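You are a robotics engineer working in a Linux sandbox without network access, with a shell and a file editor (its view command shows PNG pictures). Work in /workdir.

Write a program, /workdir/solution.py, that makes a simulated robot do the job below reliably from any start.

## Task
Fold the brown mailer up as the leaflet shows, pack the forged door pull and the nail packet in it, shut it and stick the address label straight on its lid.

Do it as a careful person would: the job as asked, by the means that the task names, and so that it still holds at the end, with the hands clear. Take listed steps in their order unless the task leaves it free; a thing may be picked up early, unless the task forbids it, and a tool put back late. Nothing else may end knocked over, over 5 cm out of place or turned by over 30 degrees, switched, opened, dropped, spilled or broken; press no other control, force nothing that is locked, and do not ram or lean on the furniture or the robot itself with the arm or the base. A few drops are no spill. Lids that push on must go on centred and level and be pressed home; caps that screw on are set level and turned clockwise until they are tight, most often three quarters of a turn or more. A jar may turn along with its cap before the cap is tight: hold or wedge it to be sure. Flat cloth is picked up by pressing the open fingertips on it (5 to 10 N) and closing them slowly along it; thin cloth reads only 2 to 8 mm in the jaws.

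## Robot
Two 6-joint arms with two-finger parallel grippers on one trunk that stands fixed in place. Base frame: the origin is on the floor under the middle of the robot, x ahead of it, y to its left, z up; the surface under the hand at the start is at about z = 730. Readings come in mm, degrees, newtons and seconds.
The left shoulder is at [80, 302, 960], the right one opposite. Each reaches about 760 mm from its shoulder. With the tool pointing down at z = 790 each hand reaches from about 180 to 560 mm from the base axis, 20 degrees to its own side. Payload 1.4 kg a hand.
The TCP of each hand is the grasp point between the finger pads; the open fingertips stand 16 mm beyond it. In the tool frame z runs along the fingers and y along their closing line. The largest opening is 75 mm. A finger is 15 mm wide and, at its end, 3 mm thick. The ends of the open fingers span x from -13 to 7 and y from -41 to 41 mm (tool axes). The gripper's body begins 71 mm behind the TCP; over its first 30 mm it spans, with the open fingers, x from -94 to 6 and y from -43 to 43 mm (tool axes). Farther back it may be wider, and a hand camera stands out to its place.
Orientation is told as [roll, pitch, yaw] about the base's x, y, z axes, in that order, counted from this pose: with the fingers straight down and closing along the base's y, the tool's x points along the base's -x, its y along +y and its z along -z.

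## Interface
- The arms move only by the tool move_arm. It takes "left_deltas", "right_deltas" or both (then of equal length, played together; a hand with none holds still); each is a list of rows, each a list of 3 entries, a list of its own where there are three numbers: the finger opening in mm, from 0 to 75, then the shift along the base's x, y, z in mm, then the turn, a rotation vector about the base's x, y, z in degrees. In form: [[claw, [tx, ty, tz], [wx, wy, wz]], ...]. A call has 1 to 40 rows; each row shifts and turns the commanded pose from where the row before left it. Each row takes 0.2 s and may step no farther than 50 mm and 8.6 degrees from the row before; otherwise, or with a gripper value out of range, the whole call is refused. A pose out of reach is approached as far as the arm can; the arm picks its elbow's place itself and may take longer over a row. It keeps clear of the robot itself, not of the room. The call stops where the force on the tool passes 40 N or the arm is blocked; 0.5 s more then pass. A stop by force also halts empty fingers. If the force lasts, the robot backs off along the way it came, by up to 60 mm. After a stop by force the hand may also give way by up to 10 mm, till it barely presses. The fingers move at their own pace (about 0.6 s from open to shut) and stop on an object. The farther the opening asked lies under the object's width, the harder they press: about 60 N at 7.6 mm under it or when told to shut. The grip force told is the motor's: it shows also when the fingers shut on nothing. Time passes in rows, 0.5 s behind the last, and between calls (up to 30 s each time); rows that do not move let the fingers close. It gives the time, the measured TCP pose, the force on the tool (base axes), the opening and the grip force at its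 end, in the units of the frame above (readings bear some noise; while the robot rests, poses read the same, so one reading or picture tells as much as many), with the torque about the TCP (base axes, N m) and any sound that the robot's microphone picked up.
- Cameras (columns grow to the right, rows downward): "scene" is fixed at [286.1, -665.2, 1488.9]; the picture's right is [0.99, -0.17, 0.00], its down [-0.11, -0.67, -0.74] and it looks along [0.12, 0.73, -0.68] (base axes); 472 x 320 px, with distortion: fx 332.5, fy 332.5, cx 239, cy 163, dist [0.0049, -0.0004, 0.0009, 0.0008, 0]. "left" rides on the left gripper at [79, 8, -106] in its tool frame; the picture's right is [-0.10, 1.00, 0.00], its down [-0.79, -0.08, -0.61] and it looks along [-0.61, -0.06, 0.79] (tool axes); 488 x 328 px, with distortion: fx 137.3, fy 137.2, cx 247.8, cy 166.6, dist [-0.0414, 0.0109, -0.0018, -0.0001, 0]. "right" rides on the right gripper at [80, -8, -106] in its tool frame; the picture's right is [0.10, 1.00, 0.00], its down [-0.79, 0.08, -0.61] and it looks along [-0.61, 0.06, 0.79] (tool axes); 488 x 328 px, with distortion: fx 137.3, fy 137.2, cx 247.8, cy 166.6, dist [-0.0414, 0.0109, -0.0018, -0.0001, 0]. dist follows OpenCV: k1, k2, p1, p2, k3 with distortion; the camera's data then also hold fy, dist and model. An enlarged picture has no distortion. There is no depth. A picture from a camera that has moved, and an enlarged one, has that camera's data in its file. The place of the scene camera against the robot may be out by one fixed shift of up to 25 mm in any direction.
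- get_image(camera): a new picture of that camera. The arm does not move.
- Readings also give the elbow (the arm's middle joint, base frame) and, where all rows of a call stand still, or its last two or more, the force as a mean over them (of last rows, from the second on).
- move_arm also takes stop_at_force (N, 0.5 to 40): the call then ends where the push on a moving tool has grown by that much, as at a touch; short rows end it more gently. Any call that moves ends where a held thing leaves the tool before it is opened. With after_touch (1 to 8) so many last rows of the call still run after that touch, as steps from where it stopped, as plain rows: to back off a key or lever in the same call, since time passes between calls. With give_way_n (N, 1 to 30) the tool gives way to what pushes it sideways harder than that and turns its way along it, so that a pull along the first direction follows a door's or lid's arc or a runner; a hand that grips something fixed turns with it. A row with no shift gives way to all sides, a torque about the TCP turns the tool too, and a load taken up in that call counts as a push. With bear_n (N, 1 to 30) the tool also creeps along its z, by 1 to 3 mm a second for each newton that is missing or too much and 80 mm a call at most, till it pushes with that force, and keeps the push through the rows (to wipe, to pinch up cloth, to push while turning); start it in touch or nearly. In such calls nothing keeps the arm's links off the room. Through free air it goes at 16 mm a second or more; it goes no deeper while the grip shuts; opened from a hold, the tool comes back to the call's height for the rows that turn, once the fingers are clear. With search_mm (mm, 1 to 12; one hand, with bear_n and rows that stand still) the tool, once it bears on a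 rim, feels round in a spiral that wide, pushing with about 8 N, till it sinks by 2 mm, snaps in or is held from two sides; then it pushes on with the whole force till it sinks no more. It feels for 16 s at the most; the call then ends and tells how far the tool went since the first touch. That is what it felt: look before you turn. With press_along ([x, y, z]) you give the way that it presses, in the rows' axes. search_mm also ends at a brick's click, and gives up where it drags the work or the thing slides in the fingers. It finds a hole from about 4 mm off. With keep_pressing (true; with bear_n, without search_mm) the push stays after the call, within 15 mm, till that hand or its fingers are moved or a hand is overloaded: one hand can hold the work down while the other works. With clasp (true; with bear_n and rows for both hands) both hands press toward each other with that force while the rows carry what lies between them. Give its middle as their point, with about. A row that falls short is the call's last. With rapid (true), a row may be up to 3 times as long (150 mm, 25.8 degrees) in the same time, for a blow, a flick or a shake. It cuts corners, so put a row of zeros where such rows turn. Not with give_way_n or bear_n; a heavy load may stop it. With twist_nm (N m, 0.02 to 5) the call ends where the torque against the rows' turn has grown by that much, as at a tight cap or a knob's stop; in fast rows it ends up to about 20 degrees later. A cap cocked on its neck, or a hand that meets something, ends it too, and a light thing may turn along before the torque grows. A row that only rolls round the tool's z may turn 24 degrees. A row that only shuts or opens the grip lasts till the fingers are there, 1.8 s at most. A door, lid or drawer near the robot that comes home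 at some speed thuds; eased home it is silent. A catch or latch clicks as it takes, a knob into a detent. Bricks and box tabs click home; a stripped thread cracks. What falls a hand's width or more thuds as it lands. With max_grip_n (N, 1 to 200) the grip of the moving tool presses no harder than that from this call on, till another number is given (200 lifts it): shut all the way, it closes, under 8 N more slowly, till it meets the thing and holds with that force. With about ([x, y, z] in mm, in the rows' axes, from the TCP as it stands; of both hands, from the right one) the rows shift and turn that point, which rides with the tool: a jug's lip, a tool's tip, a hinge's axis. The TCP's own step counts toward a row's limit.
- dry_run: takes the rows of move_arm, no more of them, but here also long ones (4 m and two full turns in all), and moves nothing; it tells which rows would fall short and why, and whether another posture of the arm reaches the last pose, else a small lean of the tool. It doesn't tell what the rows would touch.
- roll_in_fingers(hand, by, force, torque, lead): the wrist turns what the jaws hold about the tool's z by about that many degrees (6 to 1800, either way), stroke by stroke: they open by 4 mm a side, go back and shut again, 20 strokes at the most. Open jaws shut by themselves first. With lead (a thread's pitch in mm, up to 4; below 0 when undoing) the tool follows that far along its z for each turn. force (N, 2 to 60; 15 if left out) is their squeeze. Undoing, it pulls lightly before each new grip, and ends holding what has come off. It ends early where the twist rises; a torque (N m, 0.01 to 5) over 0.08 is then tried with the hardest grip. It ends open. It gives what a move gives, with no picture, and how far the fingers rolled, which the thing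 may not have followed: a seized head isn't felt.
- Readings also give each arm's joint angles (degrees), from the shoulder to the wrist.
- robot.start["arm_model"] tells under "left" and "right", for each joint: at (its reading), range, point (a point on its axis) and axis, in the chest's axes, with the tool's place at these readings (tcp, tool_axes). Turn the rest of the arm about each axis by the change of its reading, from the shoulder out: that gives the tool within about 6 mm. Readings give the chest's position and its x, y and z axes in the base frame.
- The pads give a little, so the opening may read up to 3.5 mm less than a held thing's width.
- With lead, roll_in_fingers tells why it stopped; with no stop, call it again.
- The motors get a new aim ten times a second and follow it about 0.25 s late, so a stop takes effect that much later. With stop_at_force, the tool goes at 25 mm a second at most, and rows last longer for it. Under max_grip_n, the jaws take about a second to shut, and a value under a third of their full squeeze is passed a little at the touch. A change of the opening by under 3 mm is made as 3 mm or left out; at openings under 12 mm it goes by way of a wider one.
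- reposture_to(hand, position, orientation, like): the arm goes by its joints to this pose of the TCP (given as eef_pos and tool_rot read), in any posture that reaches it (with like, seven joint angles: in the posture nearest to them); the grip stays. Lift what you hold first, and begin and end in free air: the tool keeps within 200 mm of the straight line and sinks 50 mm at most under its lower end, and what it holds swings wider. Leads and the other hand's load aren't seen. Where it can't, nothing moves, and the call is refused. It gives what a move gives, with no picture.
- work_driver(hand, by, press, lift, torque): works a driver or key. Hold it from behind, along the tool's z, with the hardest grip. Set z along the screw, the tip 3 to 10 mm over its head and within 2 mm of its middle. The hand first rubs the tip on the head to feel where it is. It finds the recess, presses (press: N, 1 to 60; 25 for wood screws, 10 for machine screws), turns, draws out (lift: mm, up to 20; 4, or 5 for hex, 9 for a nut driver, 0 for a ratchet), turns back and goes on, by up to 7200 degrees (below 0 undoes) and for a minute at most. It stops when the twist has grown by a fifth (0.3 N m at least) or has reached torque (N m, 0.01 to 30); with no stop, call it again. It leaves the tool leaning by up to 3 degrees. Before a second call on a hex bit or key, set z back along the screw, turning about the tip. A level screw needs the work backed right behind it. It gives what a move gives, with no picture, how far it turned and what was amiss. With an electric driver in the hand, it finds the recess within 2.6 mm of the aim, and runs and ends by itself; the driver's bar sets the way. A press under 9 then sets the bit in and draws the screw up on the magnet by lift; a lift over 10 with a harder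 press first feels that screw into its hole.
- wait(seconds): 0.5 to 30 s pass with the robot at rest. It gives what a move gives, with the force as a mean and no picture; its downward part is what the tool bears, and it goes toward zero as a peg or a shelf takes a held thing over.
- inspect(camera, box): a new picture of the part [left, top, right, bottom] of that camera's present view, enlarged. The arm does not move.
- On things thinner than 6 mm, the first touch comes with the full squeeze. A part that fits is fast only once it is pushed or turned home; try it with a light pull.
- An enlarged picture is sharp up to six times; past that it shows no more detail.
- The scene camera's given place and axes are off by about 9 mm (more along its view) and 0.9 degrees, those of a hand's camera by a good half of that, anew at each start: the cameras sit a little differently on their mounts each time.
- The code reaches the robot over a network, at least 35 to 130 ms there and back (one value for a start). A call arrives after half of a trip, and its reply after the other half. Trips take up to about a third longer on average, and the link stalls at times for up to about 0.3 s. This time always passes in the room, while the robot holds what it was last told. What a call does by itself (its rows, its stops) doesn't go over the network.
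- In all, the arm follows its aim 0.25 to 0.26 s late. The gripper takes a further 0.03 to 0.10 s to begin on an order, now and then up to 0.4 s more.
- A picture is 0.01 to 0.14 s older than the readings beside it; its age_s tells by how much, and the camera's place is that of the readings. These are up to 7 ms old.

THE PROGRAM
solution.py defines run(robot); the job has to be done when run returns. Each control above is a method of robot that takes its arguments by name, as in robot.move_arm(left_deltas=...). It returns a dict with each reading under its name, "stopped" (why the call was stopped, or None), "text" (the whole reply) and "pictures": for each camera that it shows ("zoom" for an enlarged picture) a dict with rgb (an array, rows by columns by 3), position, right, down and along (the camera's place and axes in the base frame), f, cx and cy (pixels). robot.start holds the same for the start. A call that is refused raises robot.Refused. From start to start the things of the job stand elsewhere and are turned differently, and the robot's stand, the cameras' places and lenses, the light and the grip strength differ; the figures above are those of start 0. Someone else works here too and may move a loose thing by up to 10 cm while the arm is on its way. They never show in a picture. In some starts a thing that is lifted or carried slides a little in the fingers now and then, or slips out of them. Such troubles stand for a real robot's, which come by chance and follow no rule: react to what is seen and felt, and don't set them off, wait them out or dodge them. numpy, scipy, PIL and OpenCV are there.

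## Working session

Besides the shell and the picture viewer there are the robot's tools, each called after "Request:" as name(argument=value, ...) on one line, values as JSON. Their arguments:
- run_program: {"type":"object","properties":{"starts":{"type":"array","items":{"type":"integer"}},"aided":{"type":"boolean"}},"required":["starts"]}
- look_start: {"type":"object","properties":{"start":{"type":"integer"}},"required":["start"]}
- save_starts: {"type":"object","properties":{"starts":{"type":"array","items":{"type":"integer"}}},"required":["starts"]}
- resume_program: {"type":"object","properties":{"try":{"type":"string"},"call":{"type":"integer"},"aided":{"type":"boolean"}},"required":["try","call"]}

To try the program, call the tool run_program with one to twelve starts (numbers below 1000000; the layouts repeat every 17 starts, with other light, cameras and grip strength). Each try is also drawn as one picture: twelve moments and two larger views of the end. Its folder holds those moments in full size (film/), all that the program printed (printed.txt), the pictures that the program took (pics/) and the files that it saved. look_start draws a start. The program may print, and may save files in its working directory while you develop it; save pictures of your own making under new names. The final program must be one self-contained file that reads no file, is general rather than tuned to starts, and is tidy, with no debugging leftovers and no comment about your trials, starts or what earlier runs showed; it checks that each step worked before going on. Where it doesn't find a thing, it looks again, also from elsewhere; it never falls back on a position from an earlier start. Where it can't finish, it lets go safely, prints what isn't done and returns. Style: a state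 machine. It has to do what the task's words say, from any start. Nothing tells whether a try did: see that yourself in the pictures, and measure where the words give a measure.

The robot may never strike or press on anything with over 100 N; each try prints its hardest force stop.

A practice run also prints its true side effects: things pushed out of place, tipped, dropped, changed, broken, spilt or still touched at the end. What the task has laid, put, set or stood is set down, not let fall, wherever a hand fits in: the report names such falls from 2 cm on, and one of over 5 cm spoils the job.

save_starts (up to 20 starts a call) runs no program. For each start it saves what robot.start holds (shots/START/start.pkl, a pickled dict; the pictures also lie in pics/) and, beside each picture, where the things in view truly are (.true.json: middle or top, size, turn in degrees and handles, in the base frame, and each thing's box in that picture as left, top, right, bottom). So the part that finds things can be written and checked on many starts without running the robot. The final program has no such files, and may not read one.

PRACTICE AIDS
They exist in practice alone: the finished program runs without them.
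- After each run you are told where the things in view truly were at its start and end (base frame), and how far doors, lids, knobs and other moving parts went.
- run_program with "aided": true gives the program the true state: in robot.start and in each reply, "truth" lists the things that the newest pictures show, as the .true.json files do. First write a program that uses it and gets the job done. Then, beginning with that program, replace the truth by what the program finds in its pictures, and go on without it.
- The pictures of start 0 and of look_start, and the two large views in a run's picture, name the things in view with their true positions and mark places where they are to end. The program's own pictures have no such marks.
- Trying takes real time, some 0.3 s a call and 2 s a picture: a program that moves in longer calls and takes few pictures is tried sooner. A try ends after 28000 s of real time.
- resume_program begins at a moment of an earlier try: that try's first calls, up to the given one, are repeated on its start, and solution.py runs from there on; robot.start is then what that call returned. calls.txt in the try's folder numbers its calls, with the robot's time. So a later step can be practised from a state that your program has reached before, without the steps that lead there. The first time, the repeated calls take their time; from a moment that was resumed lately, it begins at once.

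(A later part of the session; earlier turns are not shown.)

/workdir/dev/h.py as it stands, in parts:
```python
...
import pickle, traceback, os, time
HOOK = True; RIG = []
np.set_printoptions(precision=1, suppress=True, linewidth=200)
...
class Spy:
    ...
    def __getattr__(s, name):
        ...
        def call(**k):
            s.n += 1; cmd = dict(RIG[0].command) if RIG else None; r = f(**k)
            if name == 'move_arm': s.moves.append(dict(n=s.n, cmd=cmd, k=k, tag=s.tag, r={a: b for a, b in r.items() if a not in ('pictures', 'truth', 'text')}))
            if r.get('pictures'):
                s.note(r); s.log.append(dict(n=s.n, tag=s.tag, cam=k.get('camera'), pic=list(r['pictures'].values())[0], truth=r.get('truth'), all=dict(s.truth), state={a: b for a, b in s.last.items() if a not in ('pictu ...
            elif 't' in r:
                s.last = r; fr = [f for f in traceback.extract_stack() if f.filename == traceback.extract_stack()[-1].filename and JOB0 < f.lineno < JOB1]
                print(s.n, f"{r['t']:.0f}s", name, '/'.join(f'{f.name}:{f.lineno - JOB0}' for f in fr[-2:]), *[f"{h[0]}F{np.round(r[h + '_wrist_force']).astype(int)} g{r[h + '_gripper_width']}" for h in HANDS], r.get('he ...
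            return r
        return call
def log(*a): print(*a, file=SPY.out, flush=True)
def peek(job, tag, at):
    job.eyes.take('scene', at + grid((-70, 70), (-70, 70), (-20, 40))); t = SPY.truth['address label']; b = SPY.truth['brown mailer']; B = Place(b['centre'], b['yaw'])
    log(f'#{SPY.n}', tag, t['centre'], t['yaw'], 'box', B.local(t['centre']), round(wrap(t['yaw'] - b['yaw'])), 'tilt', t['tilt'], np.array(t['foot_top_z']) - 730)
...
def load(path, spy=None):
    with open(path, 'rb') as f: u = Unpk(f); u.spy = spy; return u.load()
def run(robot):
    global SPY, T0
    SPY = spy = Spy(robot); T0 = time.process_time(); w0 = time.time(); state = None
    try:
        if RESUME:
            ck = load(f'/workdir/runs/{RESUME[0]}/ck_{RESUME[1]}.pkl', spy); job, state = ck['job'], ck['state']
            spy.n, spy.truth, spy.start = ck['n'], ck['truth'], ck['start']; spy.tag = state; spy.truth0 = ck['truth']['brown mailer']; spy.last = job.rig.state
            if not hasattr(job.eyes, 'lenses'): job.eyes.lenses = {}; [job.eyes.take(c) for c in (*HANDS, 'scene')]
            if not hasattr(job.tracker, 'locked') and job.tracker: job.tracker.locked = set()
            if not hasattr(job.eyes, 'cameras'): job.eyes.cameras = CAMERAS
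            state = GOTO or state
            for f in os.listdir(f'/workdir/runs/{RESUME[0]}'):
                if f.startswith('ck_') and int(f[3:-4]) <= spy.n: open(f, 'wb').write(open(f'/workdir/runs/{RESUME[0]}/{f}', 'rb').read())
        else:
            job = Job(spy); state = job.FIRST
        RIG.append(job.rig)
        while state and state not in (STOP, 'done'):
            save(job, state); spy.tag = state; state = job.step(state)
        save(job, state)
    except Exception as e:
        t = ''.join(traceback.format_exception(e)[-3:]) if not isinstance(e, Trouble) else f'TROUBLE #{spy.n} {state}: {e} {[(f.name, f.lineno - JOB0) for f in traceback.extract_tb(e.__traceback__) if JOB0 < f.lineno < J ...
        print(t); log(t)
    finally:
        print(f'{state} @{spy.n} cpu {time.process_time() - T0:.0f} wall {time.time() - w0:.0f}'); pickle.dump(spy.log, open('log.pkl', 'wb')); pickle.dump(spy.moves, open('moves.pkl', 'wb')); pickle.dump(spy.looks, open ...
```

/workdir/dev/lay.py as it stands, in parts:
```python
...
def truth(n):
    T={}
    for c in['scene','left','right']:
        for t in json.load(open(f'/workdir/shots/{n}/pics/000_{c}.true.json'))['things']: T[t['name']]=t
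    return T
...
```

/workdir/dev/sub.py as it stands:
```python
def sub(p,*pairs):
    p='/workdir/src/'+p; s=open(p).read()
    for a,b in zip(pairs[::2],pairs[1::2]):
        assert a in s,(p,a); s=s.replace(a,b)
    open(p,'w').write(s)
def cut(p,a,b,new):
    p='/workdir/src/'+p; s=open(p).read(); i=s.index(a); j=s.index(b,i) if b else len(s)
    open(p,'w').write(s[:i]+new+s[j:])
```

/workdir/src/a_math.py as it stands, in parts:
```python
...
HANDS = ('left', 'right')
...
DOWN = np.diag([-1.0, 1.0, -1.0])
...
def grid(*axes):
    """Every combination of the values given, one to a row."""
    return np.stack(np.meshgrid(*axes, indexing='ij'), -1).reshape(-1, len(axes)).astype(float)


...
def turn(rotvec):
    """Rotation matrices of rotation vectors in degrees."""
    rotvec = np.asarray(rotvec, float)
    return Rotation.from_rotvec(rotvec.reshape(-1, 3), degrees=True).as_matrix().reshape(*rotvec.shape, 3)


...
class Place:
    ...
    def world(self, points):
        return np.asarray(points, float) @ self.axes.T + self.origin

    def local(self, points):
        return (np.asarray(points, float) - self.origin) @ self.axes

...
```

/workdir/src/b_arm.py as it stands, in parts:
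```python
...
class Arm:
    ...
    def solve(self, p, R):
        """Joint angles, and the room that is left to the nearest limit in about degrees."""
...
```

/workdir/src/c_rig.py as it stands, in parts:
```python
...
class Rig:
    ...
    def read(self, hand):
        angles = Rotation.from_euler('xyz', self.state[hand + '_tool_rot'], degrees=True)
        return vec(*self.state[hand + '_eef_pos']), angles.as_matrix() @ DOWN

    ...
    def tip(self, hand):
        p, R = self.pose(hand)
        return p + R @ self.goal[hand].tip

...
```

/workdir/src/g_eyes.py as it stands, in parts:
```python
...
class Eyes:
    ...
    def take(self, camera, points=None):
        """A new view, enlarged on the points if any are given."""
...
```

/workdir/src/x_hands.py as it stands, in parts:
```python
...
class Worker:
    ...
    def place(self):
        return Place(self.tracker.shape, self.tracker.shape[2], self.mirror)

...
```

```bash
cd /workdir && cat src/i_poses.py src/a_math.py | sed -n '1,175p'; grep -n "class Place" -A32 src/a_math.py; cat pv
```

```text
# ---------------------------------------------------------------- poses of the hands on the mailer

# All of them take the mailer's place P. On a side, they are given for +x; the place's mirror gives the other.

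def arc(hinge, sense, radius, angle, off=0.0):
    """The point (across, up) that lies `off` the outer face of a panel, which is raised by `angle` about its hinge."""
    return (hinge + sense * (radius * cos(angle) + off * sin(angle)),
            CARD / 2 + radius * sin(angle) - off * cos(angle))


def poke(P, y, z, lean, x=0):
    """Shut fingers on the middle line, leaning along it."""
    return P.goal((x, y, z), lean=(0, lean))


def tuck_edge(P, y, z, lean, claw):
    """The outer one of the open fingers at the tuck flap's edge."""
    return P.goal((0, y, z), lean=(0, lean), claw=claw, finger=(0, 1))


def lid_edge(P, lid, out=0, push=0):
    """The outer one of the open fingers at a wing's edge, beside the tuck flap, with the lid raised by `lid`."""
    way = vec(-0.3, 0.95, 0)
    goal = P.goal(vec(-89, 199, 0) + out * way, lean=(4, 10), cam=8, claw=36, finger=(0, 1), push=-push * way)
    return P.swung(goal, (0, 105, CARD / 2), (1, 0, 0), lid)._replace(R=goal.R)


def lid_root(P, z):
    """Shut fingers on the flat back wall, in line with the push on the wing's edge."""
    return P.goal((-48, 76, z), lean=(0, -28))


def lid_raised(P, angle, length, pull=0):
    """The grip on the tuck flap that holds the back wall and the lid stretched out at this angle."""
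    end = max(45, angle + 5)
    return P.goal((0, 54 + 153 * cos(angle) + length * cos(end), CARD / 2 + 153 * sin(angle) + length * sin(end)),
                  lean=(0, 90 - end), push=(0, pull * cos(angle), pull * sin(angle)))


def on_wall(P, sense, radius, angle, lean, x=0):
    """Shut fingers on the outer face of the front (-1) or back (1) wall."""
    return poke(P, *arc(54 * sense, sense, radius, angle, 3.5), sense * lean, x=x)


def clamp(P, z=14, claw=0, push=0, wall=90, x=-40, lean=-25, cam=180):
    """The jaws astride the front wall, z up from its hinge."""
    return P.goal((x + (z - 14) * tan(lean), -54 - z * cos(wall), z), lean=(lean, wall - 90), cam=cam, claw=claw,
                  push=(0, 0, -push))


def on_ear(P, wall, stand, angle, radius=38):
    """Shut fingers on the outer face of an ear, whose wall stands at `stand` degrees."""
    sense, height = (-1, 14) if wall == 'front' else (1, np.interp(angle, (10, 90, 145), (20, 15, 8)))
    at = folded(wall + ' ear+', (85 + radius, sense * (54 + height), -4), {wall: stand, wall + ' ear+': angle})
    return by_ear(P, wall, at)


def by_ear(P, wall, at):
    return P.goal(at, lean=(40, -22), cam=-120) if wall == 'front' else P.goal(at, lean=(32, -20), cam=-150)


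def on_side(P, x, z, lean, claw=0, toward=-24):
    """The inner finger on a side flap."""
    return P.goal((x, -14, z), lean=(lean, toward), cam=-90, claw=claw, finger=(-1, 0))


def astride_side(P, z, claw, push=0):
    return P.goal((85, -10, z), lean=(np.interp(z, (25, 65), (0, 20)), -22), cam=-90, claw=claw, push=(0, 0, -push))


def on_side_top(P, z, push=0):
    return P.goal((81, -3, z), lean=(32, -8), claw=40, push=(0, 0, -push))


def with_lid(P, goal, lid):
    """A goal that is given for an upright lid, with the lid leaning forward by `lid` degrees."""
    return P.swung(goal, (0, 54, 52.3), (1, 0, 0), lid)


def wing_grip(P, lid, wing, claw, out=0):
    goal = P.goal((99 + out, 54, 112), lean=(38, 0), claw=claw)
    return with_lid(P, P.swung(goal, (77.3, 54, 0), (0, 0, -1), wing), lid)


def wing_clip(P, lid, x, claw, behind):
    """The jaws astride both the lid and its folded wing."""
    return with_lid(P, P.goal((x, 54 + behind - claw / 2, 114), lean=(40, 0), claw=claw), lid)


def tuck_grip(P, lid, tuck, claw, out=0, aside=0):
    goal = P.goal((30 + aside + out * sin(40), 54, 175 + out * cos(40)), lean=(40, 0), claw=claw)
    return with_lid(P, P.swung(goal, (0, 54, 156.8), (1, 0, 0), tuck), lid)


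def on_tuck(P, lid, tuck, off=0, lean=35):
    """Open jaws over the fold between lid and tuck flap: one finger on the flap's face, the other on the lid."""
    angles, claw = {'back': 90, 'lid': lid, 'tuck': tuck}, 38
    near = folded('tuck', (0, 233.5, -CARD / 2 - off), angles)
    far = folded('lid', grid([0], np.arange(150, 210), [-5]), angles)
    rise = (far[abs(norm(far - near) - claw).argmin()] - near)[2]
    tilt = max(10, np.degrees(np.arcsin(np.clip(rise / claw, 0, 1)))) if lid > 56 else 10
    return P.goal(near, lean=(lean, -tilt), claw=claw, finger=(0, -1))


def on_lid(P, lid, push=0):
    return P.goal(folded('lid', (0, 172, -5), {'back': 90, 'lid': lid}), lean=(30, -18), claw=50, finger=(0, 1),
                  push=(0, 0, -push))


def backstop(P, y, z):
    """Shut fingers on the table behind the back wall."""
    return P.goal((10, y, z), lean=(-35, 10), cam=180)


# The farthest poses of each stage, in pairs that are taken together: of the hand that works, and of the other.

def label_pinch(L, pinch, out, z, claw=0):
    """Fingers above and below the corner of the label that overhangs its feeder."""
    R = L.axes @ Rz(pinch.turn) @ Rx(-90 - pinch.slope) @ Rz(180) * [1, L.mirror, 1]
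    return Goal(L.world((32 + out * sin(pinch.turn), -12 - out * cos(pinch.turn), z)), R, claw, vec(1, 0, 16), ZERO)


def label_lay(P, pinch, height, claw=0, back=0, out=0):
    """The held label over the shut lid, its free end lowest."""
    R = P.axes @ Ry(-25) @ Rx(-10 * cos(pinch.turn)) @ Rz(pinch.turn) @ Rx(-90) @ Rz(180) * [1, P.mirror, 1]
    return Goal(P.world((28 + back, -11, LID + height)) - out * R[:, 2], R, claw, vec(1, 0, 16), ZERO)


def hanging(points, height):
    """Points in the box's frame, raised onto the label as it hangs from fingers at this height over the lid."""
    return points * [1, 1, 0] + np.multiply.outer(LID + height - (28 - points[..., 0]) * tan(32), UP)


def dab(P, x, height, push=0):
    return P.goal((x, 1, LID + height), lean=(-30, 0), cam=180, claw=24, push=(0, 0, -push))


def wall_poses(P):
    hold = poke(P, 5, 2, -20)
    return [(lid_root(P, 2), lid_edge(P, 0, 10)), (lid_root(P, 2), lid_edge(P, 54)),
            (hold, tuck_edge(P, 262, 7, 38, 50)), (hold, lid_raised(P, 90, 20)),
            (hold, tuck_edge(P, 238, 6, 45, 50)), (hold, poke(P, 200, 50, 52)), (hold, poke(P, 100, 14, 55)),
            (hold, tuck_edge(P, 150, 200, 25, 50)),
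            (poke(P, -130, 30, -50, x=24), poke(P, 170, 90, 10)), (poke(P, -115, 7, -50, x=24), poke(P, 170, 3, 10)),
            (on_wall(P, -1, 43, 160, 22, 24), poke(P, 15, 2, 40, x=24)),
            (poke(P, -58, 0, -32), on_wall(P, 1, 43, 160, 22))]


def side_poses(P):
    work = [on_ear(P, wall, 90, angle) for wall in ('front', 'back') for angle in (-50, 45, 145)]
    work += [on_side(P, 215, 45, 45, 0, -12), on_side(P, 205, 12, 50, 0, -12), on_side(P, 172, 10, 55, 0, -12),
             on_side(P, 92, 85, 50), on_side(P, 60, 18, 0, 50), astride_side(P, 25, 40), astride_side(P, 68, 40),
             on_side_top(P, 55)]
    return [(goal, clamp(P, 80 if k == 0 else 14)) for k, goal in enumerate(work)]


def wing_poses(P):
    work = [*[wing_grip(P, lid, 0, 44, 50) for lid in (-14, 4)], *[wing_grip(P, -4, wing, 0) for wing in (0, 60, 118)],
            wing_grip(P, -4, 68, 24, 36), wing_clip(P, 0, 44, 28, 2), wing_clip(P, 0, 135, 40, 9)]
    return [(goal, clamp(P, 28)) for goal in work]


def tuck_poses(P):
    work = [tuck_grip(P, 0, 0, 44, aside=90), tuck_grip(P, 0, 0, 0), tuck_grip(P, -15, 95, 0),
            tuck_grip(P, -10, 55, 24, 60)]
    return [(goal, clamp(P, 28)) for goal in work]


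def shut_poses(P):
    return [(on_tuck(P, -8, 55, 25, 25), clamp(P, 100, x=-160)), (on_tuck(P, 52, 74), backstop(P, 85, 40)),
            (on_tuck(P, 60, 114), backstop(P, 66, 0)), (on_lid(P, 90), backstop(P, 66, 0))]
from collections import Counter, namedtuple
from copy import copy
118:class Place:
119-    """A frame on the table. With mirror = -1 its x axis is reversed, so one plan serves both sides."""
120-
121-    def __init__(self, xy, yaw, mirror=1):
122-        self.xy, self.yaw, self.mirror = vec(*xy[:2]), wrap(yaw), mirror
123-        self.origin = vec(*self.xy, TABLE)
124-        self.axes = Rz(yaw) * [mirror, 1, 1]
125-
126-    def world(self, points):
127-        return np.asarray(points, float) @ self.axes.T + self.origin
128-
129-    def local(self, points):
130-        return (np.asarray(points, float) - self.origin) @ self.axes
131-
132-    def goal(self, at, lean=(0, 0), cam=0, claw=0, finger=(0, 0), push=ZERO):
133-        """Fingertips at `at`, the wrist leaning toward +x and +y by `lean` degrees, the camera side toward
134-        the azimuth `cam`. With `finger`, the tip of the finger on that side is placed, not the middle."""
135-        R = self.axes @ Rx(-lean[1]) @ Ry(lean[0]) @ Rz(cam - 180) @ DOWN * [1, self.mirror, 1]
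136-        which = np.sign(np.round(R[:, 1] @ self.axes @ vec(*finger, 0), 6))
137-        return Goal(self.world(at), R, claw, vec(1, which * claw / 2, 16), self.axes @ vec(*push))
138-
139-    def swung(self, goal, point, axis, degrees):
140-        """A goal turned about a line that is given in this frame."""
141-        R, pivot = about(self.axes @ vec(*axis), degrees * self.mirror), self.world(point)
142-        return goal._replace(p=pivot + R @ (goal.p - pivot), R=R @ goal.R, push=R @ goal.push)
#!/usr/bin/env python3
"""./pv RUN cols scale calls... : montage of logged pictures (a call number, or a-b)"""
import sys,pickle,numpy as np,cv2
from PIL import Image
L=pickle.load(open(f'/workdir/runs/{sys.argv[1]}/log.pkl','rb')); cols,sc=int(sys.argv[2]),float(sys.argv[3]); ims=[]
for a in sys.argv[4:]:
    lo,hi=int(a.split('-')[0]),int(a.split('-')[-1])
    for l in L:
        if lo<=l['n']<=hi:
            im=cv2.resize(l['pic']['rgb'],(int(488*sc),int(328*sc)),interpolation=cv2.INTER_AREA if sc<1 else cv2.INTER_CUBIC); cv2.putText(im,f"{l['n']} {l['cam']}",(3,14),0,.45,(255,255,0),1); ims.append(im)
while len(ims)%cols: ims.append(ims[0]*0)
Image.fromarray(np.vstack([np.hstack(ims[k:k+cols]) for k in range(0,len(ims),cols)])).save('/workdir/v/m.png')
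```

```bash
cd /workdir && ./pv 081_start10 3 1.0 260-262 274-276; for s in 3 5 7 10 12; do echo "-- $s"; grep -E "ears:(469|470|471|472|473)|ears \(" runs/081_start$s/trace.txt | head -44 | sed 's/.*ears:\([0-9]*\)/\1/; s/ g[0-9.]*//g; s/\[ */[/g; s/  */ /g; s/ERR.*//' | tr '\n' ';' | cut -c1-1500; echo; done
```

```text
-- 3
471 lF[-5 5 13] rF[-1 -2 17] ;472 lF[-4 0 3] rF[0 0 16] ;472 lF[-4 2 4] rF[0 -1 15] ;473 lF[2 1 -1] rF[0 -2 16] ;473 lF[5 3 -4] rF[-1 -1 16] ;473 lF[5 1 -5] rF[-1 -1 16] ;#322 ears (423,39,-90) fr90 ba84 tu8 fe+-38 be+-15 fe-88 be--15 ;469 lF[-6 -1 1] rF[0 -1 16] ;470 lF[-6 -1 3] rF[-1 -1 15] ;471 lF[6 1 -3] rF[0 0 15] ;472 lF[6 1 -3] rF[0 -1 15] ;472 lF[5 2 -4] rF[0 -1 16] ;473 lF[-5 2 4] rF[-1 -1 15] ;473 lF[-5 2 4] rF[0 -1 16] ;473 lF[-5 1 4] rF[0 -1 15] ;#336 ears (423,39,-90) fr90 ba86 tu8 fe+-38 be+-15 fe-88 be-80 ;471 lF[-2 0 19] rF[-7 -7 16] ;472 lF[-1 1 17] rF[-3 0 1] ;472 lF[-1 1 18] rF[-4 -3 4] ;473 lF[-1 0 19] rF[-2 -3 4] ;473 lF[-1 1 19] rF[3 0 -3] ;473 lF[0 0 19] rF[1 -1 -6] ;#435 ears (398,81,-89) fr91 ba88 tu8 fe+86 be+-15 fe-90 be-90 o-90 t-81 i-98 ;469 lF[0 1 18] rF[-3 1 1] ;470 lF[1 1 18] rF[-5 -1 2] ;471 lF[0 2 17] rF[6 1 -3] ;472 lF[0 1 18] rF[5 0 -4] ;472 lF[0 1 18] rF[0 -2 1] ;473 lF[0 1 17] rF[-4 -3 3] ;473 lF[1 2 18] rF[-5 -3 3] ;473 lF[1 2 17] rF[-5 -4 4] ;#449 ears (398,81,-89) fr90 ba89 tu8 fe+86 be+82 fe-90 be-90 o-90 t-81 i-98 ;

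-- 5
471 lF[-6 7 16] rF[-2 -3 16] ;472 lF[-4 -1 4] rF[0 -2 16] ;472 lF[-3 3 4] rF[-1 -2 16] ;473 lF[2 2 -2] rF[0 -2 15] ;473 lF[4 1 -5] rF[-1 -1 16] ;473 lF[5 2 -5] rF[-1 -2 16] ;#283 ears (406,41,-91) fr90 ba88 tu6 fe+-40 be+-23 fe-89 be--23 ;469 lF[-6 -1 2] rF[0 -1 16] ;470 lF[0 0 3] rF[0 0 14] ;471 lF[7 5 -2] rF[0 -1 16] ;472 lF[5 0 -4] rF[0 -1 16] ;472 lF[4 2 -4] rF[0 -1 15] ;473 lF[-4 2 3] rF[0 -1 14] ;473 lF[-4 3 3] rF[0 -1 15] ;473 lF[-5 1 3] rF[0 -1 15] ;#297 ears (406,41,-91) fr90 ba85 tu6 fe+-40 be+-23 fe-89 be-82 ;471 lF[0 0 14] rF[-6 -7 14] ;472 lF[1 1 15] rF[-4 -2 3] ;472 lF[0 1 12] rF[-2 -4 2] ;473 lF[1 0 13] rF[-4 -5 3] ;473 lF[1 0 13] rF[4 2 -3] ;473 lF[-1 0 14] rF[2 -1 -4] ;#410 ears (378,203,-82) fr90 ba89 tu6 fe+87 be+-23 fe-90 be-90 o-90 t-81 i-98 ;469 lF[0 1 14] rF[-6 -2 1] ;470 lF[1 0 12] rF[-6 -4 3] ;471 lF[1 2 12] rF[9 1 -3] ;472 lF[0 1 13] rF[7 4 -5] ;472 lF[0 1 12] rF[-4 -5 4] ;473 lF[0 0 13] rF[-5 -5 3] ;473 lF[1 0 14] rF[-6 -5 3] ;473 lF[1 0 13] rF[-6 -5 3] ;#424 ears (377,202,-82) fr90 ba89 tu6 fe+87 be+82 fe-90 be-90 o-90 t-81 i-98 ;

-- 7
471 lF[-5 5 12] rF[-1 -3 18] ;472 lF[-4 -2 4] rF[0 -3 17] ;472 lF[-5 3 4] rF[-1 -3 16] ;473 lF[3 1 -1] rF[0 -3 17] ;473 lF[4 1 -4] rF[0 -2 16] ;473 lF[4 1 -5] rF[0 -2 16] ;#258 ears (418,42,-90) fr90 ba89 tu6 fe+-38 be+-28 fe-87 be--28 ;469 lF[-5 0 0] rF[0 -1 18] ;470 lF[1 0 2] rF[-1 -1 16] ;471 lF[5 0 -2] rF[0 -2 17] ;472 lF[5 0 -4] rF[-1 -2 17] ;472 lF[4 2 -4] rF[0 -1 16] ;473 lF[-5 2 4] rF[1 -1 17] ;473 lF[-5 2 4] rF[0 -2 16] ;473 lF[-6 2 3] rF[0 -1 17] ;#272 ears (418,42,-90) fr91 ba88 tu6 fe+-38 be+-28 fe-87 be-84 ;471 lF[-3 2 14] rF[-9 -8 16] ;472 lF[-1 1 14] rF[-4 -1 4] ;472 lF[-1 0 14] rF[-5 -4 3] ;473 lF[-1 0 13] rF[-4 -4 3] ;473 lF[-1 0 13] rF[2 0 -3] ;473 lF[-1 0 14] rF[0 -1 -5] ;#371 ears (421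,104,-89) fr91 ba88 tu6 fe+84 be+-28 fe-90 be-90 o-90 t-81 i-98 ;469 lF[0 0 13] rF[-2 0 3] ;470 lF[0 0 14] rF[-7 -1 2] ;471 lF[-1 0 13] rF[6 1 -4] ;472 lF[0 0 13] rF[6 0 -4] ;472 lF[0 0 13] rF[1 -3 1] ;473 lF[0 0 13] rF[-5 -4 3] ;473 lF[0 0 13] rF[-6 -4 4] ;473 lF[1 1 14] rF[-6 -4 2] ;#385 ears (421,104,-89) fr91 ba89 tu6 fe+84 be+83 fe-90 be-90 o-90 t-81 i-98 ;

-- 10
471 lF[0 0 3] rF[1 -1 13] ;472 lF[-3 -1 3] rF[0 -3 13] ;472 lF[-5 2 3] rF[0 -2 14] ;473 lF[-2 3 3] rF[0 -2 13] ;473 lF[5 0 -3] rF[0 -3 13] ;473 lF[4 -1 -5] rF[-1 -3 14] ;#262 ears (409,-14,-88) fr92 ba87 tu6 fe+-39 be+-16 fe-88 be--16 ;469 lF[-5 -1 1] rF[1 0 13] ;470 lF[-4 0 3] rF[1 1 13] ;471 lF[8 6 -1] rF[0 -1 14] ;472 lF[5 1 -4] rF[1 -1 12] ;472 lF[4 0 -2] rF[1 -1 13] ;473 lF[-4 4 4] rF[2 -2 12] ;473 lF[-4 2 3] rF[0 0 13] ;473 lF[-5 2 5] rF[0 -1 13] ;#276 ears (409,-14,-88) fr92 ba74 tu6 fe+-39 be+-16 fe-71 be-25 ;469 lF[-1 0 2] rF[2 -2 14] ;470 lF[-5 2 3] rF[1 -2 14] ;471 lF[1 0 2] rF[1 -2 14] ;472 lF[5 0 -4] rF[1 -2 14] ;472 lF[-4 3 3] rF[2 -2 14] ;473 lF[-3 3 3] rF[1 -1 14] ;473 lF[-5 1 3] rF[1 -1 14] ;473 lF[-5 3 4] rF[1 -2 14] ;#327 ears (415,-14,-91) fr91 ba74 tu6 fe+-39 be+-16 fe-71 be-25 ;469 lF[1 0 3] rF[-2 -1 15] ;470 lF[-5 2 3] rF[-2 -1 14] ;471 lF[-6 1 3] rF[-2 0 15] ;472 lF[5 0 -4] rF[-1 -1 15] ;472 lF[-5 2 4] rF[-1 -2 16] ;473 lF[-4 2 3] rF[0 0 15] ;473 lF[-4 3 3] rF[-1 0 15] ;473 lF[-5 2 2] rF[-1 -1 16] ;#427 ears (421,-9,-92) fr90 ba74 tu6 fe+-39 be+-16 fe-71 be-25 ;469 lF[-6 0 1] rF[-1 2 17] ;470 lF[-5 1 3] rF[0 1 16] ;471 lF[-5 0 3] rF[0 0 17] ;472 lF[5 0 -4] rF[0 0 16] ;473 lF[-5 2 4] rF[-1 0 17] ;473 lF[-5 3 3] rF[0 0 16] ;473 lF[-5 2 3] rF[0 0 16] ;#463 ears (422,-8,-93) fr91 ba74 tu6 fe+-39 be+-16 fe-71 be-25 ;469 lF[1 0 1] rF[1 1 16] ;470 lF[-5 2 3] rF[0 2 15] ;

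-- 12
471 lF[-6 7 13] rF[-2 -2 19] ;472 lF[-3 -1 4] rF[-1 -2 16] ;472 lF[-1 2 0] rF[0 -2 18] ;473 lF[3 2 -2] rF[0 -2 18] ;473 lF[4 1 -5] rF[0 -2 18] ;473 lF[3 1 -2] rF[0 -1 17] ;#294 ears (418,38,-91) fr91 ba85 tu5 fe+-40 be+-14 fe-89 be--14 ;469 lF[-3 0 2] rF[0 -2 17] ;470 lF[-5 0 2] rF[0 0 17] ;471 lF[6 1 -4] rF[0 -1 17] ;472 lF[6 2 -5] rF[-1 -1 18] ;472 lF[4 0 -4] rF[0 -2 17] ;473 lF[-4 2 4] rF[-1 -1 18] ;473 lF[-5 1 4] rF[0 -2 16] ;473 lF[-4 1 3] rF[0 -1 18] ;#307 ears (418,39,-91) fr91 ba85 tu5 fe+-40 be+-14 fe-89 be-83 ;471 lF[0 3 19] rF[-8 -5 13] ;472 lF[1 3 17] rF[-4 -2 4] ;472 lF[0 3 18] rF[-5 -4 3] ;473 lF[0 2 18] rF[-4 -4 3] ;473 lF[0 3 18] rF[5 2 -4] ;473 lF[0 2 17] rF[4 2 -5] ;#396 ears (418,121,-89) fr91 ba88 tu5 fe+85 be+-14 fe-90 be-89 o-89 t-92 i-87 ;469 lF[0 3 17] rF[-7 -2 2] ;470 lF[-1 2 16] rF[-5 -1 3] ;471 lF[0 1 17] rF[7 2 -4] ;472 lF[1 1 17] rF[6 2 -4] ;472 lF[1 3 18] rF[0 -1 1] ;473 lF[0 1 17] rF[-5 -4 3] ;473 lF[0 1 17] rF[-5 -5 3] ;473 lF[0 2 18] rF[-6 -4 4] ;#409 ears (418,121,-89) fr91 ba89 tu5 fe+85 be+83 fe-90 be-89 o-89 t-92 i-87 ;
```

View /workdir/v/m.png

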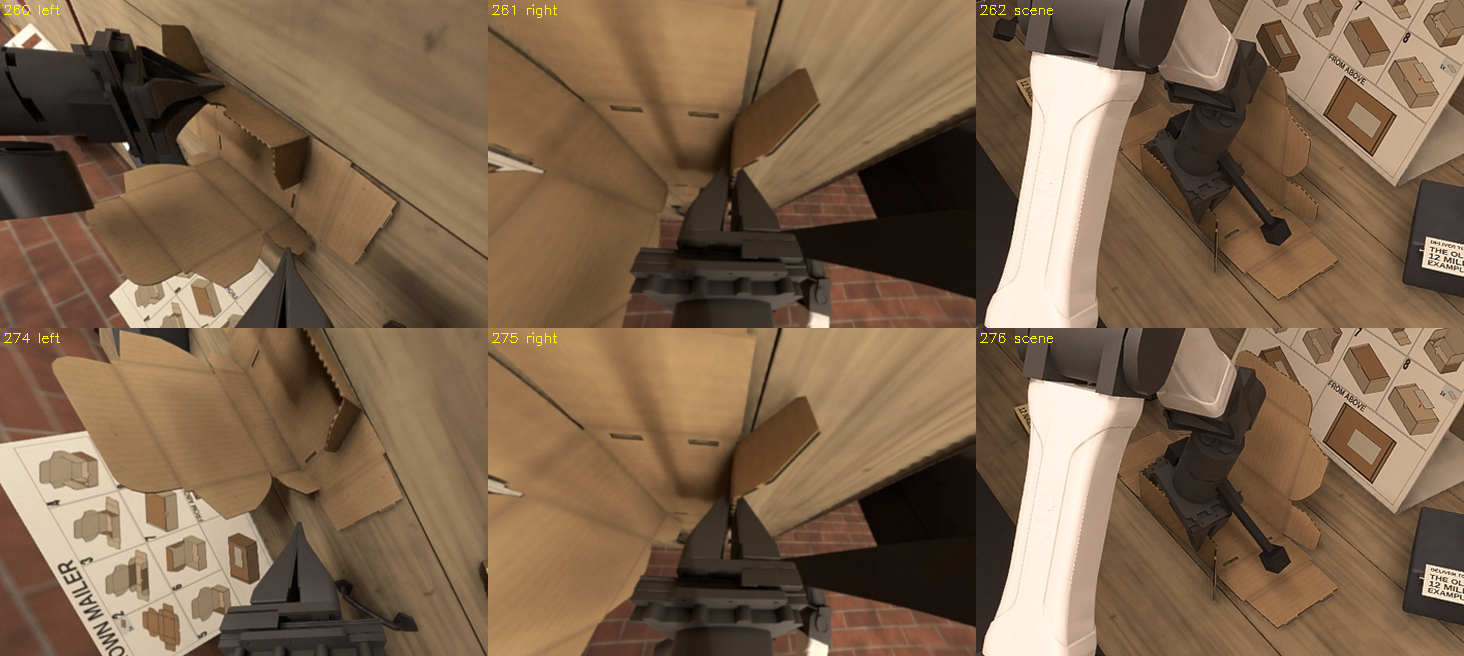

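```bash
cd /workdir && ls runs/081_start10 runs/081_start10/film | head -60 | tr '\n' ' '; grep -n "ears:47[345]" runs/081_start10/trace.txt | cut -c1-40 | awk '{print $1,$2,$3}' | tr '\n' ';'; python3 - <<'E'
import pickle
L=pickle.load(open('/workdir/runs/081_start10/log.pkl','rb'))
for l in L:
    if l['n'] in (262,276,284,327,427,463): print(l['n'],[(t['name'][13:],t.get('now'),t.get('most'),t.get('max')) for t in l['truth'] if 'left back ear' in t['name'] or 'back wall' in t['name'] or 'left front ear' in t['name']])
print([t for t in L[-1]['truth'] if 'left back ear' in t['name']])
E
```

```text
runs/081_start10: calls.txt ck_0.pkl ck_145.pkl ck_168.pkl ck_224.pkl ck_286.pkl ck_337.pkl ck_437.pkl ck_473.pkl ck_48.pkl ck_89.pkl film film.png log.pkl looks.pkl moves.pkl pics printed.txt solution.py trace.txt  runs/081_start10/film: 00_0s.png 01_23s.png 02_64s.png 03_110s.png 04_142s.png 05_202s.png 06_254s.png 07_363s.png 08_453s.png 09_563s.png 10_770s.png 11_846s.png 204:254 437s move_arm;205:255 439s move_arm;206:256 439s move_arm;207:257 449s wait;208:258 452s move_arm;216:268 464s move_arm;217:269 466s move_arm;218:270 466s move_arm;219:271 476s wait;220:272 479s move_arm;259:319 542s move_arm;260:320 544s move_arm;261:321 544s move_arm;262:322 554s wait;263:323 557s move_arm;343:419 716s move_arm;344:420 718s move_arm;345:421 719s move_arm;346:422 728s wait;347:423 731s move_arm;373:455 769s move_arm;374:456 770s move_arm;375:457 771s move_arm;376:458 780s wait;377:459 784s move_arm;403:491 820s move_arm;404:492 822s move_arm;405:493 823s move_arm;406:494 832s wait;407:495 836s move_arm;262 [('back wall', 87.0, None, None), ('left front ear', 87.6, None, None)]
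276 [('back wall', 73.6, None, None), ('left back ear', 25.0, None, None)]
284 [('left front ear', 70.7, None, None), ('left back ear', 25.0, None, None)]
327 [('back wall', 74.0, None, None), ('left back ear', 25.0, None, None)]
427 [('left back ear', 25.0, None, None), ('back wall', 74.1, None, None), ('left front ear', 70.8, None, None)]
463 [('left back ear', 25.0, None, None), ('back wall', 73.9, None, None), ('left front ear', 70.9, None, None)]
[{'name': 'brown mailer left back ear', 'centre': [486.0, 95.0, 757.0], 'handles': [[479.0, 112.0, 756.0]], 'moves': 'turns', 'axis': [0.28, -0.02, 0.96], 'pivot': [495.0, 73.0, 757.0], 'now': 25.0, 'shut_open': [90.0, 0.0]}]
```

```bash
cd /workdir && python3 - <<'E'
exec(open('/workdir/dev/sub.py').read())
sub('../dev/h.py', """r.get('heard', ''), r['stopped'] or '', file=s.out, flush=True)
""", """r.get('heard', ''), r['stopped'] or '', file=s.out, flush=True)
                if SNAP and any(f.name == SNAP[0] and SNAP[1] <= f.lineno - JOB0 <= SNAP[2] for f in fr): snap()
""", "def peek(job", """def snap():
    job = JOBS[0]; P = job.place(); old = {k: t.get('now') for k, t in SPY.truth.items()}
    for c in SNAP[3:]: job.eyes.take(c, P.world(grid((-150, 150), (-70, 100), (0, 120))))
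    t = SPY.truth['brown mailer']; log(f'#{SPY.n}', np.array(t['centre'][:2]), t['yaw'], *[f'{k}:{t["now"]:.0f}' for k, t in SPY.truth.items() if t.get('now') is not None and abs(t['now'] - (old.get(k) or 0)) > 1.5], 'tips', *[P.local(job.rig.tip(h)).round().astype(int) for h in HANDS])
def peek(job""", "HOOK = True; RIG = []", "HOOK = True; RIG = []; JOBS = []", "        RIG.append(job.rig)", "        RIG.append(job.rig); JOBS.append(job)")
sub('../b', "TRUTH=${TRUTH:-0};", "TRUTH=${TRUTH:-0}; SNAP=(${SNAP}); TRIES=${TRIES:-99};")
sub('../dev/h.py', "        while state and state not in (STOP, 'done'):", "        while state and state not in (STOP, 'done') and job.attempt < TRIES:")
E
SNAP="'ears',469,476,'left','right','scene'" TRIES=1 TRUTH=2 STOP=side_wall ./b 081_start10 224
```

```text
(no output)
```

Request:
resume_program(try="081_start10", call=224, aided=true)

```text
start 10: the program ran to its end; ended at 494 s after 122 calls; force stops 0; side effects: none; picture: runs/082_start10/film.png
truly, at the start (base frame, mm): brown mailer middle [349.0, -67.0, 731.0], turned -31.0 degrees; forged door pull middle [459.0, 312.0, 744.0], turned 134.0 degrees; brown mailer inside top [351.0, -63.0, 733.0], turned -31.0 degrees; nail packet middle [305.0, 314.0, 739.0], turned -96.0 degrees; address label middle [534.0, -330.0, 805.0], turned -53.0 degrees; brown mailer left lid wing middle [347.0, 119.0, 731.0], turned to 0.0 degrees (shut 90.0, open 0.0); brown mailer left back ear middle [295.0, 56.0, 731.0], turned to 0.0 degrees (shut 90.0, open 0.0); brown mailer lid middle [429.0, 69.0, 731.0], turned to -0.0 degrees (shut 90.0, open 0.0); brown mailer back wall middle [389.0, 2.0, 731.0], turned to -0.0 degrees (shut 90.0, open 0.0); brown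 mailer left outer wall middle [250.0, -9.0, 731.0], turned to -0.0 degrees (shut 90.0, open 0.0); brown mailer left front ear middle [216.0, -79.0, 731.0], turned to -0.0 degrees (shut 90.0, open 0.0); brown mailer left wall top middle [226.0, 6.0, 731.0], turned to 0.0 degrees (shut 90.0, open 0.0); brown mailer left inner wall middle [201.0, 20.0, 731.0], turned to 0.0 degrees (shut 90.0, open 0.0); brown mailer front wall middle [308.0, -135.0, 731.0], turned to 0.0 degrees (shut 90.0, open 0.0); brown mailer tuck flap middle [467.0, 133.0, 731.0], turned to -0.0 degrees (shut 90.0, open 0.0); brown mailer right lid wing middle [511.0, 22.0, 731.0], turned to 0.0 degrees (shut 90.0, open 0.0)
truly, at the end (base frame, mm): brown mailer middle [413.0, -14.0, 731.0], turned -88.0 degrees; forged door pull middle [459.0, 312.0, 744.0], turned 134.0 degrees; brown mailer inside top [417.0, -14.0, 733.0], turned -88.0 degrees; nail packet middle [305.0, 314.0, 739.0], turned -96.0 degrees; address label middle [534.0, -330.0, 805.0], turned -53.0 degrees; brown mailer left lid wing middle [492.0, 84.0, 832.0], turned to 0.1 degrees (shut 90.0, open 0.0); brown mailer tuck flap middle [513.0, -11.0, 903.0], turned to 6.1 degrees (shut 90.0, open 0.0); brown mailer left front ear middle [378.0, 78.0, 756.0], turned to 70.9 degrees (shut 90.0, open 0.0); brown mailer left back ear middle [460.0, 94.0, 757.0], turned to 24.9 degrees (shut 90.0, open 0.0); brown mailer lid middle [495.0, -11.0, 831.0], turned to -0.5 degrees (shut 90.0, open 0.0); brown mailer left inner wall middle [407.0, 157.0, 733.0], turned to -0.0 degrees (shut 90.0, open 0.0); brown mailer left wall top middle [408.0, 129.0, 732.0], turned to 0.1 degrees (shut 90.0, open 0.0); brown mailer right lid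 wing middle [498.0, -106.0, 832.0], turned to 0.1 degrees (shut 90.0, open 0.0); brown mailer left outer wall middle [409.0, 100.0, 732.0], turned to 0.7 degrees (shut 90.0, open 0.0); brown mailer front wall middle [359.0, -16.0, 757.0], turned to 89.9 degrees (shut 90.0, open 0.0); brown mailer right front ear middle [348.0, -119.0, 756.0], turned to -39.4 degrees (shut 90.0, open 0.0)
truly, parts that move: brown mailer left lid wing turns from 90 (shut) to 0 (open) degrees: 0 at the start, 0 to 0.1 on the way, 0.1 at the end; brown mailer left back ear turns from 90 (shut) to 0 (open) degrees: 0 at the start, -33.4 to 80.5 on the way, 24.9 at the end; brown mailer lid turns from 90 (shut) to 0 (open) degrees: -0 at the start, -21.1 to 19.6 on the way, -0.5 at the end; brown mailer back wall turns from 90 (shut) to 0 (open) degrees: -0 at the start, -0.2 to 149.4 on the way, 74.6 at the end; brown mailer left outer wall turns from 90 (shut) to 0 (open) degrees: -0 at the start, -0 to 2.4 on the way, 0.7 at the end; brown mailer left front ear turns from 90 (shut) to 0 (open) degrees: -0 at the start, -70.1 to 147.6 on the way, 70.9 at the end; brown mailer left wall top turns from 90 (shut) to 0 (open) degrees: 0 at the start, 0 to 0.1 on the way, 0.1 at the end; brown mailer left inner wall turns from 90 (shut) to 0 (open) degrees: 0 at the start, 0 to 0 on the way, -0 at the end
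ears: an ear does not stay in
ears @346 cpu 14 wall 255
```

```bash
cd /workdir && grep -E "^#|ears:" runs/082_start10/trace.txt | sed 's/move_arm //; s/step:[0-9]*\///; s/ [0-9]*s / /; s/\[ */[/g; s/  */ /g; s/ g[0-9.]*//g' | tail -34 | cut -c1-140
```

```text
275 wait ears:474 lF[3 0 -4] rF[-1 -2 15] 
#278 [415. -15.] -88.0 tips [56 -28 14] [-41 -53 12]
279 ears:475 lF[3 -1 -4] rF[0 -1 15] 
#282 [415. -15.] -88.0 left front ear:88 tips [56 -29 15] [-41 -53 12]
283 ears:476 lF[0 -2 -2] rF[0 -2 14] 
#286 [415. -15.] -88.0 tips [143 -32 23] [-41 -53 12]
#289 ears (412,-15,-88) fr91 ba87 tu6 fe+-39 be+-16 fe-88 be--16 ERR [-0.7 -0.7 -0.3] 0.77 
290 ears:469 lF[-6 -1 1] rF[0 -1 16] 
#293 [415. -15.] -88.0 tips [166 -22 108] [-41 -53 12]
294 ears:470 lF[-1 0 2] rF[0 0 14] 
#297 [415. -15.] -88.0 tips [179 56 85] [-41 -53 12]
298 ears:471 lF[6 7 0] rF[-1 -2 16] 
#301 [414. -15.] -88.0 tips [126 80 19] [-41 -53 12]
302 ears:472 lF[4 2 -4] rF[0 -1 15] 
#305 [414. -15.] -88.0 left back ear:40 tips [121 79 17] [-41 -54 12]
306 ears:472 lF[4 -1 -5] rF[0 -1 15] 
#309 [414. -15.] -88.0 left back ear:80 back wall:85 tips [123 28 17] [-41 -54 12]
310 ears:473 lF[-4 2 4] rF[0 0 16] 
#313 [414. -15.] -88.0 left back ear:40 back wall:84 left front ear:94 tips [94 12 18] [-41 -54 12]
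314 ears:473 lF[-5 3 4] rF[0 -1 15] 
#317 [414. -15.] -88.0 left back ear:13 back wall:75 left front ear:88 tips [75 5 14] [-41 -54 12]
318 ears:473 lF[-6 2 4] rF[0 -1 15] 
#321 [414. -15.] -88.0 tips [56 29 11] [-41 -54 12]
322 wait ears:474 lF[-2 1 3] rF[0 -1 15] 
#325 [414. -15.] -88.0 tips [56 29 10] [-41 -54 12]
326 ears:475 lF[2 -1 -4] rF[0 -2 16] 
#329 [414. -15.] -88.0 left back ear:25 left front ear:71 tips [56 30 10] [-41 -54 12]
330 ears:476 lF[0 -2 -2] rF[2 -2 15] 
#333 [414. -15.] -88.0 tips [140 13 23] [-41 -54 12]
#336 ears (411,-15,-88) fr92 ba75 tu6 fe+-39 be+-16 fe-71 be-25 ERR [0.2 0.9 -0.2] 0.54 back:11 front ear-:16 back ear-:-6 
337 ears:478/leave_wall:181 lF[1 -1 -3] rF[5 2 -2] 
338 ears:478/leave_wall:182 lF[1 -1 -3] rF[1 0 -3] 
339 ears:478/leave_wall:183 lF[0 0 -3] rF[0 1 -3] 
#344 watch (410,-14,-88) fr90 ba75 tu6 fe+-39 be+-16 fe-71 be-25 ERR [-0.4 -0.2 -0.2] 0.52 back:11 front ear-:16 back ear-:-7 
```

```bash
cd /workdir && export OMP_NUM_THREADS=1 && sed -n 1,60p dev/env.py | cut -c1-220; cat > dev/lagj.py <<'E'
import sys; exec(open('/workdir/dev/env.py').read())
run, hand, a, b = sys.argv[1], sys.argv[2], int(sys.argv[3]), int(sys.argv[4])
M = pickle.load(open(f'/workdir/runs/{run}/moves.pkl', 'rb')); ck = load(f'/workdir/runs/{run}/ck_0.pkl'); arm = ck['job'].rig.arms[hand]
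for m in M:
    if a <= m['n'] <= b and hand + '_deltas' in m['k']:
        p, R = m['cmd'][hand]
        for c, d, w in m['k'][hand + '_deltas']: p, R = p + d, turn(np.array(w, float)) @ R
        r = m['r']; pm = np.array(r[hand + '_eef_pos']); Rm = Rotation.from_euler('xyz', r[hand + '_tool_rot'], degrees=True).as_matrix() @ DOWN
        qc, qm = arm.solve(p, R)[0], arm.solve(pm, Rm)[0]
        print(m['n'], len(m['k'][hand + '_deltas']), 'q', qm.round(), 'meas-cmd', (qm - qc).round(1), (pm - p).round(), np.round(r[hand + '_wrist_force']))
E
python3 dev/lagj.py 081_start10 left 250 273
```

```text
"""offline environment: exec this"""
import pickle, json, glob, os, sys, time
for f in sorted(glob.glob('/workdir/src/*.py')): exec(compile(open(f).read(), f, 'exec'))
from PIL import Image, ImageDraw
np.set_printoptions(precision=1, suppress=True, linewidth=200)
def start_of(n): return pickle.load(open(f'/workdir/shots/{n}/start.pkl','rb'))
def truth_of(n):
    T={}
    for c in ['scene','left','right']:
        for t in json.load(open(f'/workdir/shots/{n}/pics/000_{c}.true.json'))['things']: T[t['name']]=t
    return T
def montage(ims,cols,path='/workdir/v/m.png',scale=1):
    w=int(max(i.shape[1] for i in ims)*scale); h=int(max(i.shape[0] for i in ims)*scale); W=Image.new('RGB',(w*min(cols,len(ims)),h*((len(ims)+cols-1)//cols)))
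    for k,i in enumerate(ims): W.paste(Image.fromarray(i).resize((int(i.shape[1]*scale),int(i.shape[0]*scale)),Image.LANCZOS),((k%cols)*w,(k//cols)*h))
    W.save(path)
class Fake:
    def __init__(s,start): s.start=start
def survey_log(n): return pickle.load(open(glob.glob(f'/workdir/runs/07[23]_start{n}/log.pkl')[0],'rb'))
SURVEYED=[n for n in range(17) if n!=9]
def views_of(L,rig,eyes):
    V=[]
    for l in L: rig.state=l['state']; V.append(eyes.locate(View(l['pic'],l['cam'],rig)))
    return V
def draw(view,shape,nudge=np.zeros(6),pairs=None,text='',up=1,img=None):
    im=cv2.resize(view.rgb if img is None else img,None,fx=up,fy=up,interpolation=cv2.INTER_CUBIC); e=edges_of(view,shape); uv=view.pixels(placed(shape,RIM_PANEL[e.index],e.flat),nudge)
    for p,b in zip(uv,e.backed): cv2.circle(im,tuple(np.rint((p+.5)*up-.5).astype(int)),int(up>1),(0,255,255) if b else (0,255,0),-1)
    if pairs is not None:
        for p in pairs[1]:
            if np.isfinite(p).all(): cv2.circle(im,tuple(np.rint((p+.5)*up-.5).astype(int)),0,(255,0,0),-1)
    cv2.putText(im,text,(3,14),0,.5,(255,255,0),1); return im
def surveyed(n):
    L=survey_log(n); rig=Rig(Fake(start_of(n))); eyes=Eyes(rig); eyes.unknowns,eyes.wood=pickle.load(open(f'/workdir/v/cal{n}.pkl','rb')); eyes.adopt(eyes.unknowns)
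    T=L[-1]['all']; t=T['brown mailer']; A=Place(t['centre'],t['yaw']); B=Place(eyes.flat()[:2],eyes.flat()[2])
    truth={k:Place(B.world(A.local(T[k]['centre']))[:2],T[k]['yaw']+B.yaw-A.yaw) for k in('forged door pull','nail packet','address label')}
    return rig,eyes,views_of(L,rig,eyes),truth
exec(open('/workdir/dev/h.py').read().split('REAL =')[0])
def load(path,spy=None):
    with open(path,'rb') as f: u=Unpk(f); u.spy=spy; return u.load()
def checkpoints(run): return sorted(int(os.path.basename(f)[3:-4]) for f in glob.glob(f'/workdir/runs/{run}/ck_*.pkl'))
def run_survey(run):
    """rig, eyes, views, truth of a whole run's survey"""
    n=checkpoints(run)[1]; ck=load(f'/workdir/runs/{run}/ck_{n}.pkl'); job=ck['job']; L=[l for l in pickle.load(open(f'/workdir/runs/{run}/log.pkl','rb')) if l['n']<=n]
    T=L[-1]['all']; t=T['brown mailer']; A=Place(t['centre'],t['yaw']); B=Place(job.eyes.flat()[:2],job.eyes.flat()[2])
    return job.rig,job.eyes,views_of(L,job.rig,job.eyes),{k:Place(B.world(A.local(T[k]['centre']))[:2],T[k]['yaw']+B.yaw-A.yaw) for k in('forged door pull','nail packet','address label')}
250 19 q [ 19.  12. 144.  -6.  61.  52.] meas-cmd [ 0.7 -1.1 -1.6  5.7  2.8 -1.4] [-3.  4. -1.] [ 3. -2. -1.]
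251 3 q [ 19.  30. 150. -32.  61.  54.] meas-cmd [ 0.8 -2.6 -1.2  7.6  2.4 -1.5] [-5.  4. -1.] [0. 0. 3.]
252 9 q [ 12.  33. 143. -26.  58.  47.] meas-cmd [ 0.9 -2.3 -0.5  4.1  3.1 -0.2] [0. 2. 2.] [-3. -1.  3.]
253 11 q [ 15.  38. 130. -20.  60.  50.] meas-cmd [ 0.4 -1.7 -1.   5.1  1.8 -2.1] [-2.  3.  2.] [-5.  2.  3.]
254 4 q [ 19.  38. 132. -22.  62.  53.] meas-cmd [ 0.4 -1.8 -0.6  5.9  2.5 -2. ] [-5.  6. -1.] [-2.  3.  3.]
255 5 q [ 23.  38. 130. -22.  64.  57.] meas-cmd [ 0.5 -1.1 -1.4  5.8  2.  -1.5] [-2.  3. -2.] [ 5. -0. -3.]
256 1 q [ 23.  38. 130. -22.  64.  57.] meas-cmd [ 0.5 -1.2 -1.3  5.6  2.2 -1.2] [-2.  3. -2.] [ 4. -1. -5.]
258 11 q [  8.  33. 137. -17.  56.  43.] meas-cmd [ 0.6 -1.2 -0.8  3.3  3.2 -0. ] [ 2.  3. -1.] [ 3. -1. -4.]
259 3 q [  3.  15. 133.   5.  54.  38.] meas-cmd [ 0.7 -0.8 -0.7  1.   3.4  0.3] [5. 2. 0.] [-1. -2. -2.]
263 8 q [  1.  32. 113.  16.  60.  64.] meas-cmd [ 0.1 -0.2 -2.2  4.7  1.  -2. ] [-2.  2.  3.] [-5. -1.  1.]
264 4 q [  8.  46. 106.   5.  62.  71.] meas-cmd [-0.2 -0.7 -1.9  6.5  0.3 -2.5] [-7.  3.  4.] [-4.  0.  3.]
265 1 q [  9.  45. 108.   2.  65.  74.] meas-cmd [-0.7 -0.1 -2.6  5.5  2.4 -2.2] [ 4. 11. -1.] [ 8.  6. -1.]
266 9 q [ 10.  39. 121.  -5.  64.  74.] meas-cmd [-0.2  0.1 -2.6  5.9  1.  -1.9] [-1.  4. -2.] [ 5.  1. -4.]
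267 7 q [ 16.  38. 124.  -9.  66.  79.] meas-cmd [-0.2 -0.1 -2.2  6.3  0.4 -2.1] [-5.  4. -3.] [ 4.  0. -2.]
268 4 q [ 19.  39. 124. -11.  67.  82.] meas-cmd [-0.2 -0.9 -1.9  6.5 -0.  -2. ] [-5.  3.  2.] [-4.  4.  4.]
269 5 q [ 20.  43. 117.  -9.  68.  83.] meas-cmd [-0.2 -0.7 -2.2  5.2 -0.2 -2.1] [0. 1. 5.] [-4.  2.  3.]
270 1 q [ 20.  43. 117.  -8.  68.  83.] meas-cmd [-0.2 -0.7 -2.4  5.6 -0.2 -2. ] [1. 1. 5.] [-5.  2.  5.]
272 12 q [  8.  36. 126.  -5.  62.  72.] meas-cmd [ 0.2  0.2 -2.5  4.9  1.7 -0.6] [ 2.  3. -2.] [ 5. -1. -5.]
273 3 q [  3.  22. 122.  15.  61.  67.] meas-cmd [ 0.1  0.7 -2.7  4.5  1.9 -1.1] [ 2.  3. -1.] [ 0. -1. -3.]
```

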